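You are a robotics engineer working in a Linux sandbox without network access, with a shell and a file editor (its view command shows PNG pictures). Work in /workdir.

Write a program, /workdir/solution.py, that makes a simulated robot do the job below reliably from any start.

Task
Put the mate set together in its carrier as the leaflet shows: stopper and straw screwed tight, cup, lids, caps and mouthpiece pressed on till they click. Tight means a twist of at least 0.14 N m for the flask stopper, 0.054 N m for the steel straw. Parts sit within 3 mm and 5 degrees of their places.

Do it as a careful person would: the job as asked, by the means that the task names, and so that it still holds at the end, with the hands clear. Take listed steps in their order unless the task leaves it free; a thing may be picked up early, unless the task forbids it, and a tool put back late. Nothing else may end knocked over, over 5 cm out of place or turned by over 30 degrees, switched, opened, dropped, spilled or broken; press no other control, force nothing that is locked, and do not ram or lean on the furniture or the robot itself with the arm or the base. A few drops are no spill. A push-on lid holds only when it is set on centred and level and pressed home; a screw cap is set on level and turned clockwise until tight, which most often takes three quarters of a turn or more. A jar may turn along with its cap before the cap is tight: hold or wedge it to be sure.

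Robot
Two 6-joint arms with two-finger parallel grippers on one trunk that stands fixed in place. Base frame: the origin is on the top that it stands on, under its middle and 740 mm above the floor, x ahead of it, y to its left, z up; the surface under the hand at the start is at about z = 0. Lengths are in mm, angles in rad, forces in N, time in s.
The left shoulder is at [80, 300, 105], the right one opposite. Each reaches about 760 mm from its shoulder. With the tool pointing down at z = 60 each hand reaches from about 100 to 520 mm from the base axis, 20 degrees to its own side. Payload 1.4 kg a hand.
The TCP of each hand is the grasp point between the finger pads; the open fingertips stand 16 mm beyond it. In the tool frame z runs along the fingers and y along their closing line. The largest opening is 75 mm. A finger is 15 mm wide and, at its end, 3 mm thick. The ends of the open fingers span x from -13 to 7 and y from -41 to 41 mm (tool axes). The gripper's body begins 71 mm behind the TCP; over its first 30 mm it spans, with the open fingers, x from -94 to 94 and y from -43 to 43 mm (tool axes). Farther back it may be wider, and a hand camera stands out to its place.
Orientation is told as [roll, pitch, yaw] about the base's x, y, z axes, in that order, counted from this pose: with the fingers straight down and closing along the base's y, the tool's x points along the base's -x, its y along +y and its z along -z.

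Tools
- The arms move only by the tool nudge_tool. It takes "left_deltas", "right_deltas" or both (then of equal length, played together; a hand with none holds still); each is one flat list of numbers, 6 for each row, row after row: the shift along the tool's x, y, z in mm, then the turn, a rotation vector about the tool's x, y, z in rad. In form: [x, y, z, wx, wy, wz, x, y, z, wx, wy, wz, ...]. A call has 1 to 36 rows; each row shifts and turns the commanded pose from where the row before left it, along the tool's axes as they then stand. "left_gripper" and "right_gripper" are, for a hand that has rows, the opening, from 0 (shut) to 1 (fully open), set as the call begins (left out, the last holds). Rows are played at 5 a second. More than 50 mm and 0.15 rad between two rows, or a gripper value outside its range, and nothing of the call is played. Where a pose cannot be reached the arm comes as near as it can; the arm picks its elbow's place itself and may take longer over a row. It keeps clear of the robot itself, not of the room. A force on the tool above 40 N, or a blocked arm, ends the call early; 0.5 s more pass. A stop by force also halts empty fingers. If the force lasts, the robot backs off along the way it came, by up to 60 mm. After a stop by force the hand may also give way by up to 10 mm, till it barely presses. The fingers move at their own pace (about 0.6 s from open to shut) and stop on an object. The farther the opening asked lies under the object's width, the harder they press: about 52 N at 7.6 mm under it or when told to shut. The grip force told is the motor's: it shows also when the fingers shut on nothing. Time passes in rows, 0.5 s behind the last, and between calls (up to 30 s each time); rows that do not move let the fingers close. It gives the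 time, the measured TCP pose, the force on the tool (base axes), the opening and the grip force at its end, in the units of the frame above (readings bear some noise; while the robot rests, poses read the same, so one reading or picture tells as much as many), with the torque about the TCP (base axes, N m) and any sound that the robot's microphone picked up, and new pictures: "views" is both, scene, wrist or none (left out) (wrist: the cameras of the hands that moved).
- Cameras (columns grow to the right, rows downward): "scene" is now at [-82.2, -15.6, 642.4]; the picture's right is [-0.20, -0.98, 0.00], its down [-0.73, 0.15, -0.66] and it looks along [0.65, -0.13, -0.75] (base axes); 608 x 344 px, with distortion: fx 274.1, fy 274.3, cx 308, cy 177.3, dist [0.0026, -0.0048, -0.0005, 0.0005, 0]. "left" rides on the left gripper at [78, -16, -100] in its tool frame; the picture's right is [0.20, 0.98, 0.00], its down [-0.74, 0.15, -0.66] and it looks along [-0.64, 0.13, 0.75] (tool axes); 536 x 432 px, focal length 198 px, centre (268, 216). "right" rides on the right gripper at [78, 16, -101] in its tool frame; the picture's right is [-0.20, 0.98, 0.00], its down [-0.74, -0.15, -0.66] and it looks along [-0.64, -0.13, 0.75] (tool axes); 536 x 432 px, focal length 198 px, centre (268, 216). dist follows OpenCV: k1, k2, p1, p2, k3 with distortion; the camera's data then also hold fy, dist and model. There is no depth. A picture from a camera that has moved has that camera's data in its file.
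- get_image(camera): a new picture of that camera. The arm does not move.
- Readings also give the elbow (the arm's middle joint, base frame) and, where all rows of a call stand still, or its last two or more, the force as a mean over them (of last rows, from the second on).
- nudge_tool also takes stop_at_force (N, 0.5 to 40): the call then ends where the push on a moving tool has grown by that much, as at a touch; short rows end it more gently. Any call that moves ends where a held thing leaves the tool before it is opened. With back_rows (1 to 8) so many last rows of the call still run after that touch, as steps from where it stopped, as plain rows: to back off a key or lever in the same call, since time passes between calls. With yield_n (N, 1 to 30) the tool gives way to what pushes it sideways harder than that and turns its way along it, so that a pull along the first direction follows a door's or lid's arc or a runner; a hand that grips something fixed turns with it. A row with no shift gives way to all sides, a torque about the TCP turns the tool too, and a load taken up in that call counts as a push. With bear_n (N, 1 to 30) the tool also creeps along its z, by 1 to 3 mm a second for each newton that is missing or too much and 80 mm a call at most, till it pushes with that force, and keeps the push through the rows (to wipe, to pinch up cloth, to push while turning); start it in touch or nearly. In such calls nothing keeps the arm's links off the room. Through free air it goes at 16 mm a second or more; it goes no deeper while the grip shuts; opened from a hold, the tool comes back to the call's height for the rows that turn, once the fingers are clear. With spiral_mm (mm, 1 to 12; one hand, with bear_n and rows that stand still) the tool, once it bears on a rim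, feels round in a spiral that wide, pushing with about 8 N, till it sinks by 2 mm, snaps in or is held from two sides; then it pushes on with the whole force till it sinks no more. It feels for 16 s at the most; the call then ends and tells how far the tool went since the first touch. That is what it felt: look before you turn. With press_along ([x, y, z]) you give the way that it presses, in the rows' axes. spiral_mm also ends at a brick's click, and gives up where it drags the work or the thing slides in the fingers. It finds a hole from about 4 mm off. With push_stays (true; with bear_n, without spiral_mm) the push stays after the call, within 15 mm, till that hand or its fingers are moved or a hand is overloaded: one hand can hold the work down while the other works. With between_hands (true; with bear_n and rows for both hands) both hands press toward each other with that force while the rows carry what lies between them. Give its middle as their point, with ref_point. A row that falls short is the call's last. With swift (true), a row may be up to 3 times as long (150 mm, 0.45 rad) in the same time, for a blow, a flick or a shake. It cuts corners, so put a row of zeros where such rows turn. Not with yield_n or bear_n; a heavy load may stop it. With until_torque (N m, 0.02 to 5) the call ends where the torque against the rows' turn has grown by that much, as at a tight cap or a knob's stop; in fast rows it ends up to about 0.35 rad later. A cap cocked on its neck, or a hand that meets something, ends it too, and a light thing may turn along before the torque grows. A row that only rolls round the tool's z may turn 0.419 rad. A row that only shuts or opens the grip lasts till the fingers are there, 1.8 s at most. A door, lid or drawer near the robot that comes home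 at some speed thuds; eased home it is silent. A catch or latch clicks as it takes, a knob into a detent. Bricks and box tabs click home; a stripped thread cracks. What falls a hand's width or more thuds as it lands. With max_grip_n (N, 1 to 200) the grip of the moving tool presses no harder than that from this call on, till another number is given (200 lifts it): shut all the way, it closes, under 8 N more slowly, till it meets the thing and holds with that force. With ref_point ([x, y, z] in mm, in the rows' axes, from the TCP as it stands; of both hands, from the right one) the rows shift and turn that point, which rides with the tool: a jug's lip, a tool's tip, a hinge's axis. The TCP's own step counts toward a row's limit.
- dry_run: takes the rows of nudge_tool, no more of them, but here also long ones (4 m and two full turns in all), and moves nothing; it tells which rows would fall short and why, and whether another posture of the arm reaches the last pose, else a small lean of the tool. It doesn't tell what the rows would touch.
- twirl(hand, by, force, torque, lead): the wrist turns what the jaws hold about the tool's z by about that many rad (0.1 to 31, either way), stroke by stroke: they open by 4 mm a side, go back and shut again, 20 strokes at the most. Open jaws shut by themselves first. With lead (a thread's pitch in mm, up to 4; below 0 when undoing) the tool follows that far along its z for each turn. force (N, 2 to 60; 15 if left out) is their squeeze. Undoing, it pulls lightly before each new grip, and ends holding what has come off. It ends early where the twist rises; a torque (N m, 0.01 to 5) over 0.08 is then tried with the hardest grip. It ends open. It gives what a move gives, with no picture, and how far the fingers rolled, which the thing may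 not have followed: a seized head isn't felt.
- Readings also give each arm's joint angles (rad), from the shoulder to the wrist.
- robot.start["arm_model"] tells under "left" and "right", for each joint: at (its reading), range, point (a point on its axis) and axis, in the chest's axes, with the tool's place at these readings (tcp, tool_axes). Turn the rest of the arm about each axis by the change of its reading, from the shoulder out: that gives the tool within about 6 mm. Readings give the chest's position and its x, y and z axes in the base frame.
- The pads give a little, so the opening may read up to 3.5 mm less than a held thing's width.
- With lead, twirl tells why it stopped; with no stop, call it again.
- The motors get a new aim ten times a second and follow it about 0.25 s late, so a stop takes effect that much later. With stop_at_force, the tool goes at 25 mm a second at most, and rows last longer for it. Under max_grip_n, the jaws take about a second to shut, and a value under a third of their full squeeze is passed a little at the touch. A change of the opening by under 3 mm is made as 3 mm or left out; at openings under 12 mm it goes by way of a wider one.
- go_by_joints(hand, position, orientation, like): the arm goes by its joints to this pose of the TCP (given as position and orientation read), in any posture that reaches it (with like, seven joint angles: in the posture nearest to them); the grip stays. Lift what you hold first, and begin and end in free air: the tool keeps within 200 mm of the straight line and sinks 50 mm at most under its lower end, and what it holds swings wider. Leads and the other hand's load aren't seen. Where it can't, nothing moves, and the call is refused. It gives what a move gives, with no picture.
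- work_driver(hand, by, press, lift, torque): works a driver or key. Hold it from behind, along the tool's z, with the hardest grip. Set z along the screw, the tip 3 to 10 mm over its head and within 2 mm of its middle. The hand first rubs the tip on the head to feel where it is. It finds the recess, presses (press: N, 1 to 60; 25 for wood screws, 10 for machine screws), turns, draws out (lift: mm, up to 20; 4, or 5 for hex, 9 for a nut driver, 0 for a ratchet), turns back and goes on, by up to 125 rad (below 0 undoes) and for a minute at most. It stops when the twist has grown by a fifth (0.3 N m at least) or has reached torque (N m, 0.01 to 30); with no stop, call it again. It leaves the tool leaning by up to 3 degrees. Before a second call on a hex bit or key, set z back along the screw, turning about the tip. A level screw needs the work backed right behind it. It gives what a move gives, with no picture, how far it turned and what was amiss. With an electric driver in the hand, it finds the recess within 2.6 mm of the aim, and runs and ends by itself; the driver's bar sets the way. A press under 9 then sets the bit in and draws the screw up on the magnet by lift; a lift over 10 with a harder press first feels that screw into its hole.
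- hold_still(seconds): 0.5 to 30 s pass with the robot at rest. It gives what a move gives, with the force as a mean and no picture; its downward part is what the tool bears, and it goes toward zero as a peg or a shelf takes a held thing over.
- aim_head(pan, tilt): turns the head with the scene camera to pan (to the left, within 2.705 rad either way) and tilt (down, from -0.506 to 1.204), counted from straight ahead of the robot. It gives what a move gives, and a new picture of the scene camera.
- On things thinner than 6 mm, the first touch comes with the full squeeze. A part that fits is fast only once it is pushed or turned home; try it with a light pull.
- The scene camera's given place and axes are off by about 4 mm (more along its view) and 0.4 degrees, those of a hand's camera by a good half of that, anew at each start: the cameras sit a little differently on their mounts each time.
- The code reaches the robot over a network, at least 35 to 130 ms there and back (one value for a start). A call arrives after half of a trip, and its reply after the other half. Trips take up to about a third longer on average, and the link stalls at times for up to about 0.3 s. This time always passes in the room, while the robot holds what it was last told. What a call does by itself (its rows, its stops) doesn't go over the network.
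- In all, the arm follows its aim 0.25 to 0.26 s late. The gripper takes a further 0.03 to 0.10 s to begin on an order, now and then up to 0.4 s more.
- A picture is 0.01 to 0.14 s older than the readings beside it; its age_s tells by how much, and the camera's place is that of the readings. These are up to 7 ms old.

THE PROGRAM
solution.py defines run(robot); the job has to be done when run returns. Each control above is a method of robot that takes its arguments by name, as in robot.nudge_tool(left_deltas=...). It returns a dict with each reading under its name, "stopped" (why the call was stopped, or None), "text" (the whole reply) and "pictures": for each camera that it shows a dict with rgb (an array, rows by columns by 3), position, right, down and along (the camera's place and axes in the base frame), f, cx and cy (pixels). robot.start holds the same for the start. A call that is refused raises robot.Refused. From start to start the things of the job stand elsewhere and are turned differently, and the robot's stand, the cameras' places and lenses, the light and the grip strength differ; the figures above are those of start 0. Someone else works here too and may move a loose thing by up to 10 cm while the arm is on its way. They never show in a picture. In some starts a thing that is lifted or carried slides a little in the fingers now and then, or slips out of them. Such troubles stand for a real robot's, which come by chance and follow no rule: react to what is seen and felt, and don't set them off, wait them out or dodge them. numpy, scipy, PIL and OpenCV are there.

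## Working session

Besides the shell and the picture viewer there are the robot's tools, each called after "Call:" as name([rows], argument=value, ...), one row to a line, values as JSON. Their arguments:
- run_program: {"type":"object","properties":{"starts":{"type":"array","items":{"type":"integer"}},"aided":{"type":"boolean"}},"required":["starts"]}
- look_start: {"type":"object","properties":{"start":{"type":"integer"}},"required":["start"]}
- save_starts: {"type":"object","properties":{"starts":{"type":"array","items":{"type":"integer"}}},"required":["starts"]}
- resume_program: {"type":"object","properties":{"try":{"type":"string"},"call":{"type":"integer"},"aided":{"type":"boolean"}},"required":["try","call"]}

Start 0 reads:
t: 0.0
left_position: [397.6, 296.6, 108.6]
left_orientation: [-0.003, 0.012, 0.0]
left_ft_force: [-0.2, 0.2, -0.5]
left_wrist_torque: [0.02, -0.02, 0.01]
left_opening: 74.9
left_gripper_force: 0.0
left_joint angles: [0.007, 0.44, 0.0, 1.354, 1.36, 1.567, 0.007]
left_elbow: [192.0, 299.1, 343.9]
right_position: [397.1, -296.9, 122.0]
right_orientation: [0.007, 0.024, 0.012]
right_ft_force: [-0.7, 0.2, -0.5]
right_wrist_torque: [0.0, 0.05, -0.01]
right_opening: 74.9
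right_gripper_force: 0.2
right_joint angles: [0.007, 0.454, 0.0, 1.283, 1.429, 1.564, -0.005]
right_elbow: [196.1, -298.9, 342.1]
chest position: [-0.1, -0.1, 104.9]
chest axes: [[1.0, 0.0, 0.0], [0.0, 1.0, 0.0], [0.0, 0.0, 1.0]]
head pan, tilt: [-0.199, 0.845]
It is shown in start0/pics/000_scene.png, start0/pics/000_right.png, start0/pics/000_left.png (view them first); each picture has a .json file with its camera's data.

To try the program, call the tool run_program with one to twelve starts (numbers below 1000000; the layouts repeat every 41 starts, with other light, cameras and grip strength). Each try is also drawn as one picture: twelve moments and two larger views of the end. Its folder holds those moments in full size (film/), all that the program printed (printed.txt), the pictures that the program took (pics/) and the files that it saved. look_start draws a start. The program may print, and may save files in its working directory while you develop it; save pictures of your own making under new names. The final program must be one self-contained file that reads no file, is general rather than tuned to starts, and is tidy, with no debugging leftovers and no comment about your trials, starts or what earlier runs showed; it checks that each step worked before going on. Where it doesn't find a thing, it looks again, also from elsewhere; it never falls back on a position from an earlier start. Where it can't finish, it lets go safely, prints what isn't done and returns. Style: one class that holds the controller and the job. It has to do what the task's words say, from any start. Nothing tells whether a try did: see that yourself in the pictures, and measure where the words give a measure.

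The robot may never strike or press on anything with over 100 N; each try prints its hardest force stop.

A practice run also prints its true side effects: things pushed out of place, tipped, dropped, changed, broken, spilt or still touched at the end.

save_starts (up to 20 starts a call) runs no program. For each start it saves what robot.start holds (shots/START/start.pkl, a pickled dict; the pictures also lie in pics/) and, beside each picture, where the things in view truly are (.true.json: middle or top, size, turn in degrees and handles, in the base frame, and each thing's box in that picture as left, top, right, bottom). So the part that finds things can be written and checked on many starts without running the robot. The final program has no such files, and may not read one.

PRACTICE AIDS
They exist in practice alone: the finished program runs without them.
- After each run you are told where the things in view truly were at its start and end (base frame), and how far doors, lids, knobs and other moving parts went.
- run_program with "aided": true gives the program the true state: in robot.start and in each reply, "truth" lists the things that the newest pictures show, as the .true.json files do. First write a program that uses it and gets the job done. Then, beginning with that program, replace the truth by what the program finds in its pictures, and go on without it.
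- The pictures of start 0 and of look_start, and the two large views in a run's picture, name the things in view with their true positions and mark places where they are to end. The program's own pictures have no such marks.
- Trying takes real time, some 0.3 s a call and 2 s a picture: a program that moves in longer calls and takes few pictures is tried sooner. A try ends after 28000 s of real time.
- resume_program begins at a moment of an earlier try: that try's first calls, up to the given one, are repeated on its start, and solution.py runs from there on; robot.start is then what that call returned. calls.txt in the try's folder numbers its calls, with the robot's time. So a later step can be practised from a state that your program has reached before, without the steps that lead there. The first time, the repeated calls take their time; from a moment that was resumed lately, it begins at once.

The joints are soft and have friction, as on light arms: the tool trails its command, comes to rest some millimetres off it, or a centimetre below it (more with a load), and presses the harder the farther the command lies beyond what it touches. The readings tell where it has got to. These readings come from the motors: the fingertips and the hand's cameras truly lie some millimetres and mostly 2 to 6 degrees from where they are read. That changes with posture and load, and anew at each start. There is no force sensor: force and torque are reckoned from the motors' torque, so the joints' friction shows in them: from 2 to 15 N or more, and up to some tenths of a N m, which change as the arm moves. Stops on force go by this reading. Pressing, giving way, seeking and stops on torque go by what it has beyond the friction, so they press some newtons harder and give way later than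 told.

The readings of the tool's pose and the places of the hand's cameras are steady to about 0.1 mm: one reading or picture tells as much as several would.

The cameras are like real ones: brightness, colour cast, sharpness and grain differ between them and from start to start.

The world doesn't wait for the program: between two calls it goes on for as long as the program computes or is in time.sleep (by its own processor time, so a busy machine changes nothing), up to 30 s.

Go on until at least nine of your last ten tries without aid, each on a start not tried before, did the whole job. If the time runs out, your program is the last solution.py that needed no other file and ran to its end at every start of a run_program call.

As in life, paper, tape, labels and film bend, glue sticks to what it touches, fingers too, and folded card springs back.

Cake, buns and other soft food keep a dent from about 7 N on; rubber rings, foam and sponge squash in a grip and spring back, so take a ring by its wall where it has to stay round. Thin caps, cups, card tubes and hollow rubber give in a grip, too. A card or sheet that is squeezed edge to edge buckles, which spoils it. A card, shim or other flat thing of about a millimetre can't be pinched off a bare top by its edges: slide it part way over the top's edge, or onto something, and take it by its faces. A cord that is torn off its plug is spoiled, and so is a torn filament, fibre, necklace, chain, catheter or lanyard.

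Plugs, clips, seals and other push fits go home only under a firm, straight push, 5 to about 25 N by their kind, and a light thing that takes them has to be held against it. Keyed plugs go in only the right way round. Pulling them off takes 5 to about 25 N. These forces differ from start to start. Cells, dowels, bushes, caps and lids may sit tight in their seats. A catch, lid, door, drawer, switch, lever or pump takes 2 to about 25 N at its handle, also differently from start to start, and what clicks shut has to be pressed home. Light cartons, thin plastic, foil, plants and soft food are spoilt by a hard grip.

```bash
cd /workdir; ls -laR . | head -60; nproc; free -g; python3 -V; pip list 2>/dev/null
```

```text
.:
total 16
drwxr-xr-x  4 agent agent 4096 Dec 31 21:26 .
drwxr-xr-x 22 root  root  4096 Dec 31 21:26 ..
drwxr-xr-x  2 agent agent 4096 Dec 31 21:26 pics
drwxr-xr-x  3 agent agent 4096 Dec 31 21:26 start0

./pics:
total 8
drwxr-xr-x 2 agent agent 4096 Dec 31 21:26 .
drwxr-xr-x 4 agent agent 4096 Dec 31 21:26 ..

./start0:
total 12
drwxr-xr-x 3 agent agent 4096 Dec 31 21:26 .
drwxr-xr-x 4 agent agent 4096 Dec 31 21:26 ..
drwxr-xr-x 2 agent agent 4096 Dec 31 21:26 pics

./start0/pics:
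total 892
drwxr-xr-x 2 agent agent   4096 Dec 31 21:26 .
drwxr-xr-x 3 agent agent   4096 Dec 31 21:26 ..
-rw-r--r-- 1 agent agent    195 Jan  1  1970 000_left.json
-rw-r--r-- 1 agent agent 278603 Jan  1  1970 000_left.png
-rw-r--r-- 1 agent agent    195 Jan  1  1970 000_right.json
-rw-r--r-- 1 agent agent 270972 Jan  1  1970 000_right.png
-rw-r--r-- 1 agent agent    275 Jan  1  1970 000_scene.json
-rw-r--r-- 1 agent agent 333237 Jan  1  1970 000_scene.png
2
               total        used        free      shared  buff/cache   available
Mem:               3           0           3           0           0           3
Swap:              0           0           0
Python 3.13.15
```

View /workdir/start0/pics/000_scene.png

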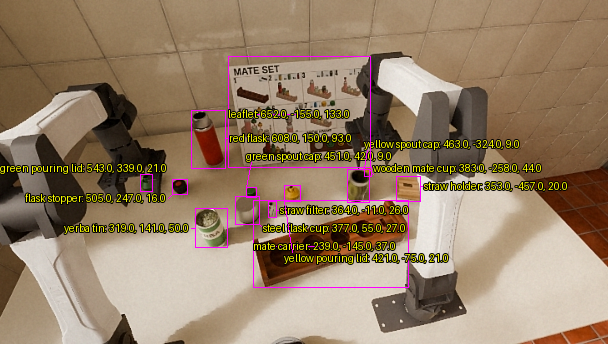

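View /workdir/start0/pics/000_right.png

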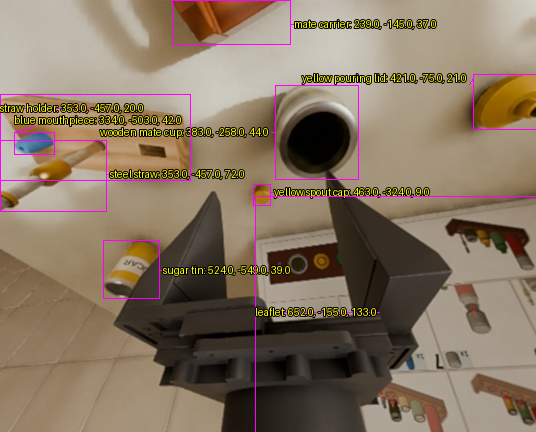

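View /workdir/start0/pics/000_left.png

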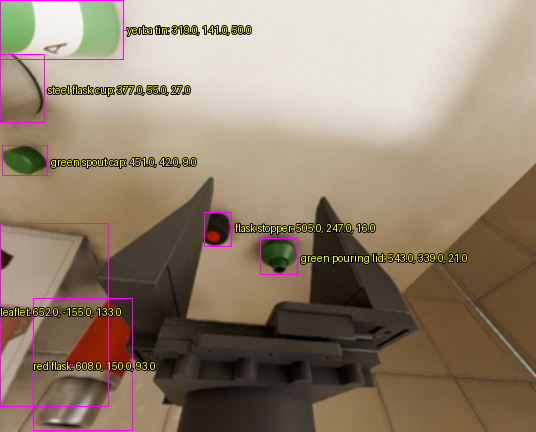

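Call:
save_starts(starts=[0,1,2,3,4,5,6,7,8,9,10,11,12,13,14,15,16,17,18,19])

```text
shots/0: start.pkl, pics/000_scene.true.json, pics/000_right.true.json, pics/000_left.true.json
shots/1: start.pkl, pics/000_scene.true.json, pics/000_right.true.json, pics/000_left.true.json
shots/2: start.pkl, pics/000_scene.true.json, pics/000_right.true.json, pics/000_left.true.json
shots/3: start.pkl, pics/000_scene.true.json, pics/000_right.true.json, pics/000_left.true.json
shots/4: start.pkl, pics/000_scene.true.json, pics/000_right.true.json, pics/000_left.true.json
shots/5: start.pkl, pics/000_scene.true.json, pics/000_right.true.json, pics/000_left.true.json
shots/6: start.pkl, pics/000_scene.true.json, pics/000_right.true.json, pics/000_left.true.json
shots/7: start.pkl, pics/000_scene.true.json, pics/000_right.true.json, pics/000_left.true.json
shots/8: start.pkl, pics/000_scene.true.json, pics/000_right.true.json, pics/000_left.true.json
shots/9: start.pkl, pics/000_scene.true.json, pics/000_right.true.json, pics/000_left.true.json
shots/10: start.pkl, pics/000_scene.true.json, pics/000_right.true.json, pics/000_left.true.json
shots/11: start.pkl, pics/000_scene.true.json, pics/000_right.true.json, pics/000_left.true.json
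shots/12: start.pkl, pics/000_scene.true.json, pics/000_right.true.json, pics/000_left.true.json
shots/13: start.pkl, pics/000_scene.true.json, pics/000_right.true.json, pics/000_left.true.json
shots/14: start.pkl, pics/000_scene.true.json, pics/000_right.true.json, pics/000_left.true.json
shots/15: start.pkl, pics/000_scene.true.json, pics/000_right.true.json, pics/000_left.true.json
shots/16: start.pkl, pics/000_scene.true.json, pics/000_right.true.json, pics/000_left.true.json
shots/17: start.pkl, pics/000_scene.true.json, pics/000_right.true.json, pics/000_left.true.json
shots/18: start.pkl, pics/000_scene.true.json, pics/000_right.true.json, pics/000_left.true.json
shots/19: start.pkl, pics/000_scene.true.json, pics/000_right.true.json, pics/000_left.true.json
```

```bash
cd /workdir; cat start0/pics/*.json; python3 -c "
import numpy, scipy, cv2, PIL; print(numpy.__version__, scipy.__version__, cv2.__version__, PIL.__version__)"; python3 -c "import sklearn" ; python3 -c "import torch"; python3 -c "import matplotlib"; python3 -c "import numba"; which gcc g++ cc clang
```

```text
{"position": [320.6, 279.9, 210.4], "right": [-0.2033, 0.9791, -0.0012], "down": [0.745, 0.1555, 0.6487], "along": [0.6352, 0.1311, -0.7611], "f": 197.8, "cx": 268.0, "cy": 216.0, "age_s": 0.037}{"position": [320.6, -282.2, 224.1], "right": [0.1905, 0.9817, 0.0016], "down": [0.7557, -0.1477, 0.6381], "along": [0.6266, -0.1204, -0.77], "f": 197.8, "cx": 268.0, "cy": 216.0, "age_s": 0.046}{"position": [-82.2, -15.6, 642.4], "right": [-0.1976, -0.9803, 0.0], "down": [-0.7328, 0.1477, -0.6642], "along": [0.6511, -0.1312, -0.7476], "f": 274.1, "cx": 308.0, "cy": 177.3, "fy": 274.3, "dist": [0.0026, -0.0048, -0.0005, 0.0005, 0], "model": "radial", "age_s": 0.046}2.3.5 1.16.1 4.12.0 12.3.0Traceback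 (most recent call last):
  File "<string>", line 1, in <module>
    import sklearn
ModuleNotFoundError: No module named 'sklearn'
Traceback (most recent call last):
  File "<string>", line 1, in <module>
    import torch
ModuleNotFoundError: No module named 'torch'
Traceback (most recent call last):
  File "<string>", line 1, in <module>
    import matplotlib
ModuleNotFoundError: No module named 'matplotlib'
Traceback (most recent call last):
  File "<string>", line 1, in <module>
    import numba
ModuleNotFoundError: No module named 'numba'
which: no gcc in (/usr/local/sbin:/usr/local/bin:/usr/sbin:/usr/bin:/sbin:/bin)
which: no g++ in (/usr/local/sbin:/usr/local/bin:/usr/sbin:/usr/bin:/sbin:/bin)
which: no cc in (/usr/local/sbin:/usr/local/bin:/usr/sbin:/usr/bin:/sbin:/bin)
which: no clang in (/usr/local/sbin:/usr/local/bin:/usr/sbin:/usr/bin:/sbin:/bin)
```

```bash
cd /workdir; ls shots/0 shots/0/pics; cat shots/0/pics/000_scene.true.json; echo; cat shots/0/pics/000_right.true.json; python3 -c "
import pickle
d=pickle.load(open('shots/0/start.pkl','rb'))
for k,v in d.items():
    if k=='pictures':
        for c,p in v.items(): print(c,{a:(b if a!='rgb' else b.shape) for a,b in p.items()})
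    else: print(k,repr(v))
"
```

```text
shots/0:
pics
start.pkl

shots/0/pics:
000_left.json
000_left.png
000_left.true.json
000_right.json
000_right.png
000_right.true.json
000_scene.json
000_scene.png
000_scene.true.json
{"time_s": 0.0, "things": [{"name": "mate carrier", "centre": [239.0, -145.0, 37.0], "size": [364.0, 96.0, 74.0], "yaw": -82.0, "tilt": 0, "foot_top_z": [0.0, 74.0], "box": [253, 200, 408, 287]}, {"name": "red flask", "centre": [608.0, 150.0, 93.0], "size": [58.0, 58.0, 185.0], "yaw": -174.0, "tilt": 0, "foot_top_z": [0.0, 185.0], "box": [191, 110, 225, 168]}, {"name": "yerba tin", "centre": [319.0, 141.0, 50.0], "size": [54.0, 54.0, 100.0], "yaw": -108.0, "tilt": 0, "foot_top_z": [0.0, 100.0], "box": [195, 208, 227, 247]}, {"name": "sugar tin", "centre": [524.0, -549.0, 39.0], "size": [44.0, 44.0, 78.0], "yaw": 8.0, "tilt": 0, "foot_top_z": [0.0, 78.0]}, {"name": "wooden mate cup", "centre": [383.0, -258.0, 44.0], "size": [58.0, 58.0, 88.0], "yaw": -99.0, "tilt": 0, "foot_top_z": [0.0, 88.0], "box": [347, 169, 369, 202]}, {"name": "straw filter", "centre": [364.0, -11.0, 26.0], "size": [14.0, 23.0, 52.0], "yaw": 33.0, "tilt": 0, "foot_top_z": [0.0, 52.0], "box": [268, 201, 276, 217]}, {"name": "flask stopper", "centre": [505.0, 247.0, 16.0], "size": [38.0, 38.0, 31.0], "yaw": -27.0, "tilt": 0, "foot_top_z": [0.0, 31.0], "box": [172, 179, 187, 194]}, {"name": "steel flask cup", "centre": [377.0, 55.0, 27.0], "size": [58.0, 58.0, 53.0], "yaw": 104.0, "tilt": 0, "foot_top_z": [0.0, 53.0], "box": [235, 196, 259, 224]}, {"name": "green pouring lid", "centre": [543.0, 339.0, 21.0], "size": [54.0, 54.0, 41.0], "yaw": -67.0, "tilt": 0, "foot_top_z": [0.0, 41.0], "box": [140, 174, 152, 191]}, {"name": "green spout cap", "centre": [451.0, 42.0, 9.0], "size":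 [27.0, 26.0, 17.0], "yaw": -159.0, "tilt": 0, "foot_top_z": [0.0, 17.0], "box": [246, 187, 256, 197]}, {"name": "yellow pouring lid", "centre": [421.0, -75.0, 21.0], "size": [44.0, 44.0, 41.0], "yaw": 120.0, "tilt": 0, "foot_top_z": [0.0, 41.0], "box": [284, 185, 300, 201]}, {"name": "yellow spout cap", "centre": [463.0, -324.0, 9.0], "size": [22.0, 21.0, 17.0], "yaw": -69.0, "tilt": 0, "foot_top_z": [0.0, 17.0], "box": [364, 167, 371, 176]}, {"name": "steel straw", "centre": [353.0, -457.0, 72.0], "size": [15.0, 15.0, 128.0], "yaw": -112.0, "tilt": 0, "foot_top_z": [8.0, 136.0]}, {"name": "blue mouthpiece", "centre": [334.0, -503.0, 42.0], "size": [14.0, 14.0, 24.0], "yaw": -112.0, "tilt": 0, "foot_top_z": [30.0, 54.0]}, {"name": "straw holder", "centre": [353.0, -457.0, 20.0], "size": [60.0, 150.0, 39.0], "yaw": -22.0, "tilt": 0, "foot_top_z": [0.0, 39.0], "box": [396, 176, 420, 201]}, {"name": "leaflet", "centre": [652.0, -155.0, 133.0], "size": [420.0, 193.0, 265.0], "yaw": -92.0, "tilt": 0, "foot_top_z": [0.0, 265.0], "box": [228, 56, 370, 167]}]}
{"time_s": 0.0, "things": [{"name": "mate carrier", "centre": [239.0, -145.0, 37.0], "size": [364.0, 96.0, 74.0], "yaw": -82.0, "tilt": 0, "foot_top_z": [0.0, 74.0], "box": [172, 0, 290, 44]}, {"name": "red flask", "centre": [608.0, 150.0, 93.0], "size": [58.0, 58.0, 185.0], "yaw": -174.0, "tilt": 0, "foot_top_z": [0.0, 185.0]}, {"name": "yerba tin", "centre": [319.0, 141.0, 50.0], "size": [54.0, 54.0, 100.0], "yaw": -108.0, "tilt": 0, "foot_top_z": [0.0, 100.0]}, {"name": "sugar tin", "centre": [524.0, -549.0, 39.0], "size": [44.0, 44.0, 78.0], "yaw": 8.0, "tilt": 0, "foot_top_z": [0.0, 78.0], "box": [103, 240, 159, 298]}, {"name": "wooden mate cup", "centre": [383.0, -258.0, 44.0], "size": [58.0, 58.0, 88.0], "yaw": -99.0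, "tilt": 0, "foot_top_z": [0.0, 88.0], "box": [275, 85, 358, 179]}, {"name": "straw filter", "centre": [364.0, -11.0, 26.0], "size": [14.0, 23.0, 52.0], "yaw": 33.0, "tilt": 0, "foot_top_z": [0.0, 52.0]}, {"name": "flask stopper", "centre": [505.0, 247.0, 16.0], "size": [38.0, 38.0, 31.0], "yaw": -27.0, "tilt": 0, "foot_top_z": [0.0, 31.0]}, {"name": "steel flask cup", "centre": [377.0, 55.0, 27.0], "size": [58.0, 58.0, 53.0], "yaw": 104.0, "tilt": 0, "foot_top_z": [0.0, 53.0]}, {"name": "green pouring lid", "centre": [543.0, 339.0, 21.0], "size": [54.0, 54.0, 41.0], "yaw": -67.0, "tilt": 0, "foot_top_z": [0.0, 41.0]}, {"name": "green spout cap", "centre": [451.0, 42.0, 9.0], "size": [27.0, 26.0, 17.0], "yaw": -159.0, "tilt": 0, "foot_top_z": [0.0, 17.0]}, {"name": "yellow pouring lid", "centre": [421.0, -75.0, 21.0], "size": [44.0, 44.0, 41.0], "yaw": 120.0, "tilt": 0, "foot_top_z": [0.0, 41.0], "box": [473, 74, 536, 129]}, {"name": "yellow spout cap", "centre": [463.0, -324.0, 9.0], "size": [22.0, 21.0, 17.0], "yaw": -69.0, "tilt": 0, "foot_top_z": [0.0, 17.0], "box": [253, 184, 270, 205]}, {"name": "steel straw", "centre": [353.0, -457.0, 72.0], "size": [15.0, 15.0, 128.0], "yaw": -112.0, "tilt": 0, "foot_top_z": [8.0, 136.0], "box": [0, 140, 106, 211]}, {"name": "blue mouthpiece", "centre": [334.0, -503.0, 42.0], "size": [14.0, 14.0, 24.0], "yaw": -112.0, "tilt": 0, "foot_top_z": [30.0, 54.0], "box": [14, 132, 54, 154]}, {"name": "straw holder", "centre": [353.0, -457.0, 20.0], "size": [60.0, 150.0, 39.0], "yaw": -22.0, "tilt": 0, "foot_top_z": [0.0, 39.0], "box": [0, 94, 190, 180]}, {"name": "leaflet", "centre": [652.0, -155.0, 133.0], "size": [420.0, 193.0, 265.0], "yaw": -92.0, "tilt": 0, "foot_top_z": [0.0, 265.0], "box": [255, 196, 536, 432]}]}stopped None
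text 't: 0.0\nleft_position: [397.6, 296.6, 108.6]\nleft_orientation: [-0.003, 0.012, 0.0]\nleft_ft_force: [-0.2, 0.2, -0.5]\nleft_wrist_torque: [0.02, -0.02, 0.01]\nleft_opening: 74.9\nleft_gripper_force: 0.0\nleft_joint angles: [0.007, 0.44, 0.0, 1.354, 1.36, 1.567, 0.007]\nleft_elbow: [192.0, 299.1, 343.9]\nright_position: [397.1, -296.9, 122.0]\nright_orientation: [0.007, 0.024, 0.012]\nright_ft_force: [-0.7, 0.2, -0.5]\nright_wrist_torque: [0.0, 0.05, -0.01]\nright_opening: 74.9\nright_gripper_force: 0.2\nright_joint angles: [0.007, 0.454, 0.0, 1.283, 1.429, 1.564, -0.005]\nright_elbow: [196.1, -298.9, 342.1]\nchest position: [-0.1, -0.1, 104.9]\nchest axes: [[1.0, 0.0, 0.0], [0.0, 1.0, 0.0], [0.0, 0.0, 1.0]]\nhead pan, tilt: [-0.199, 0.845]'
t 0.0
left_position [397.6, 296.6, 108.6]
left_orientation [-0.003, 0.012, 0.0]
left_ft_force [-0.2, 0.2, -0.5]
left_wrist_torque [0.02, -0.02, 0.01]
left_opening 74.9
left_gripper_force 0.0
left_joint angles [0.007, 0.44, 0.0, 1.354, 1.36, 1.567, 0.007]
left_elbow [192.0, 299.1, 343.9]
right_position [397.1, -296.9, 122.0]
right_orientation [0.007, 0.024, 0.012]
right_ft_force [-0.7, 0.2, -0.5]
right_wrist_torque [0.0, 0.05, -0.01]
right_opening 74.9
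right_gripper_force 0.2
right_joint angles [0.007, 0.454, 0.0, 1.283, 1.429, 1.564, -0.005]
right_elbow [196.1, -298.9, 342.1]
chest position [-0.1, -0.1, 104.9]
chest axes [[1.0, 0.0, 0.0], [0.0, 1.0, 0.0], [0.0, 0.0, 1.0]]
head pan, tilt [-0.199, 0.845]
scene {'position': array([-82.2, -15.6, 642.4]), 'right': array([-0.1976, -0.9803,  0.    ]), 'down': array([-0.7328,  0.1477, -0.6642]), 'along': array([ 0.6511, -0.1312, -0.7476]), 'f': 274.1, 'cx': 308.0, 'cy': 177.3, 'fy': 274.3, 'dist': array([ 0.0026, -0.0048, -0.0005,  0.0005,  0.    ]), 'model': 'radial', 'age_s': 0.046, 'rgb': (344, 608, 3)}
right {'position': array([ 320.6, -282.2,  224.1]), 'right': array([0.1905, 0.9817, 0.0016]), 'down': array([ 0.7557, -0.1477,  0.6381]), 'along': array([ 0.6266, -0.1204, -0.77  ]), 'f': 197.8, 'cx': 268.0, 'cy': 216.0, 'age_s': 0.046, 'rgb': (432, 536, 3)}
left {'position': array([320.6, 279.9, 210.4]), 'right': array([-0.2033,  0.9791, -0.0012]), 'down': array([0.745 , 0.1555, 0.6487]), 'along': array([ 0.6352,  0.1311, -0.7611]), 'f': 197.8, 'cx': 268.0, 'cy': 216.0, 'age_s': 0.037, 'rgb': (432, 536, 3)}
arm_model {'left': {'at': [0.0075, 0.43947, 0.0, 1.35455, 1.35961, 1.56713, 0.00768], 'range': [[-2.58309, 3.01942], [-1.53589, 2.05949], [0.0, 0.0], [0.03491, 3.05433], [-1.53589, 1.53589], [0.03491, 3.10669], [-2.05949, 2.05949]], 'point': [[60.0, 300.0, -40.9], [80.0, 299.8, 0.0], [80.0, 299.8, 0.0], [192.3, 299.0, 238.9], [444.5, 297.1, 243.2], [483.1, 296.8, 168.7], [443.2, 297.0, 133.9]], 'axis': [[0.0, 0.0, -1.0], [0.0076, 1.0, 0.0], [0.0, 0.0, 0.0], [0.0076, 1.0, 0.0], [0.0076, 1.0, 0.0], [0.9999, -0.0076, -0.0121], [0.0122, 0.0035, 0.9999]], 'slides': [False, False, False, False, False, False, False], 'tcp': [397.6, 296.5, 3.5], 'tool_axes': [[-0.9999, -0.0001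, 0.0122], [-0.0002, 1.0, -0.0035], [-0.0122, -0.0035, -0.9999]]}, 'right': {'at': [0.00698, 0.45344, 0.0, 1.28334, 1.43012, 1.56451, -0.00506], 'range': [[-2.58309, 3.01942], [-1.53589, 2.05949], [0.0, 0.0], [0.03491, 3.05433], [-1.53589, 1.53589], [0.03491, 3.10669], [-2.05949, 2.05949]], 'point': [[60.0, -300.0, -40.9], [80.0, -299.8, 0.0], [80.0, -299.8, 0.0], [195.6, -299.0, 237.4], [447.2, -297.3, 256.1], [484.8, -297.0, 181.1], [444.4, -297.1, 146.8]], 'axis': [[0.0, 0.0, 1.0], [-0.007, 1.0, 0.0], [0.0, 0.0, 0.0], [-0.007, 1.0, 0.0], [-0.007, 1.0, 0.0], [-0.9997, -0.007, 0.0253], [-0.0253, 0.0062, -0.9997]], 'slides': [False, False, False, False, False, False, False], 'tcp': [397.1, -296.8, 16.9], 'tool_axes': [[-0.9996, -0.0121, 0.0253], [-0.0119, 0.9999, 0.0065], [-0.0253, 0.0062, -0.9997]]}}
```

Call:
save_starts(starts=[20,21,22,23,24,25,26,27,28,29,30,31,32,33,34,35,36,37,38,39])

```text
shots/20: start.pkl, pics/000_scene.true.json, pics/000_right.true.json, pics/000_left.true.json
shots/21: start.pkl, pics/000_scene.true.json, pics/000_right.true.json, pics/000_left.true.json
shots/22: start.pkl, pics/000_scene.true.json, pics/000_right.true.json, pics/000_left.true.json
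shots/23: start.pkl, pics/000_scene.true.json, pics/000_right.true.json, pics/000_left.true.json
shots/24: start.pkl, pics/000_scene.true.json, pics/000_right.true.json, pics/000_left.true.json
shots/25: start.pkl, pics/000_scene.true.json, pics/000_right.true.json, pics/000_left.true.json
shots/26: start.pkl, pics/000_scene.true.json, pics/000_right.true.json, pics/000_left.true.json
shots/27: start.pkl, pics/000_scene.true.json, pics/000_right.true.json, pics/000_left.true.json
shots/28: start.pkl, pics/000_scene.true.json, pics/000_right.true.json, pics/000_left.true.json
shots/29: start.pkl, pics/000_scene.true.json, pics/000_right.true.json, pics/000_left.true.json
shots/30: start.pkl, pics/000_scene.true.json, pics/000_right.true.json, pics/000_left.true.json
shots/31: start.pkl, pics/000_scene.true.json, pics/000_right.true.json, pics/000_left.true.json
shots/32: start.pkl, pics/000_scene.true.json, pics/000_right.true.json, pics/000_left.true.json
shots/33: start.pkl, pics/000_scene.true.json, pics/000_right.true.json, pics/000_left.true.json
shots/34: start.pkl, pics/000_scene.true.json, pics/000_right.true.json, pics/000_left.true.json
shots/35: start.pkl, pics/000_scene.true.json, pics/000_right.true.json, pics/000_left.true.json
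shots/36: start.pkl, pics/000_scene.true.json, pics/000_right.true.json, pics/000_left.true.json
shots/37: start.pkl, pics/000_scene.true.json, pics/000_right.true.json, pics/000_left.true.json
shots/38: start.pkl, pics/000_scene.true.json, pics/000_right.true.json, pics/000_left.true.json
shots/39: start.pkl, pics/000_scene.true.json, pics/000_right.true.json, pics/000_left.true.json
```

Call:
save_starts(starts=[40,41,42])

```text
shots/40: start.pkl, pics/000_scene.true.json, pics/000_right.true.json, pics/000_left.true.json
shots/41: start.pkl, pics/000_scene.true.json, pics/000_right.true.json, pics/000_left.true.json
shots/42: start.pkl, pics/000_scene.true.json, pics/000_right.true.json, pics/000_left.true.json
```

```bash
cd /workdir; mkdir -p v; python3 -c "
from PIL import Image
im=Image.open('shots/0/pics/000_scene.png'); im.crop((120,30,460,310)).resize((1360,1120),Image.LANCZOS).save('v/a.png')
W=Image.new('RGB',(608*3,344*4))
for i in range(12):
    W.paste(Image.open(f'shots/{i}/pics/000_scene.png'),(608*(i%3),344*(i//3)))
W.save('v/b.png')
"
```

```text
(no output)
```

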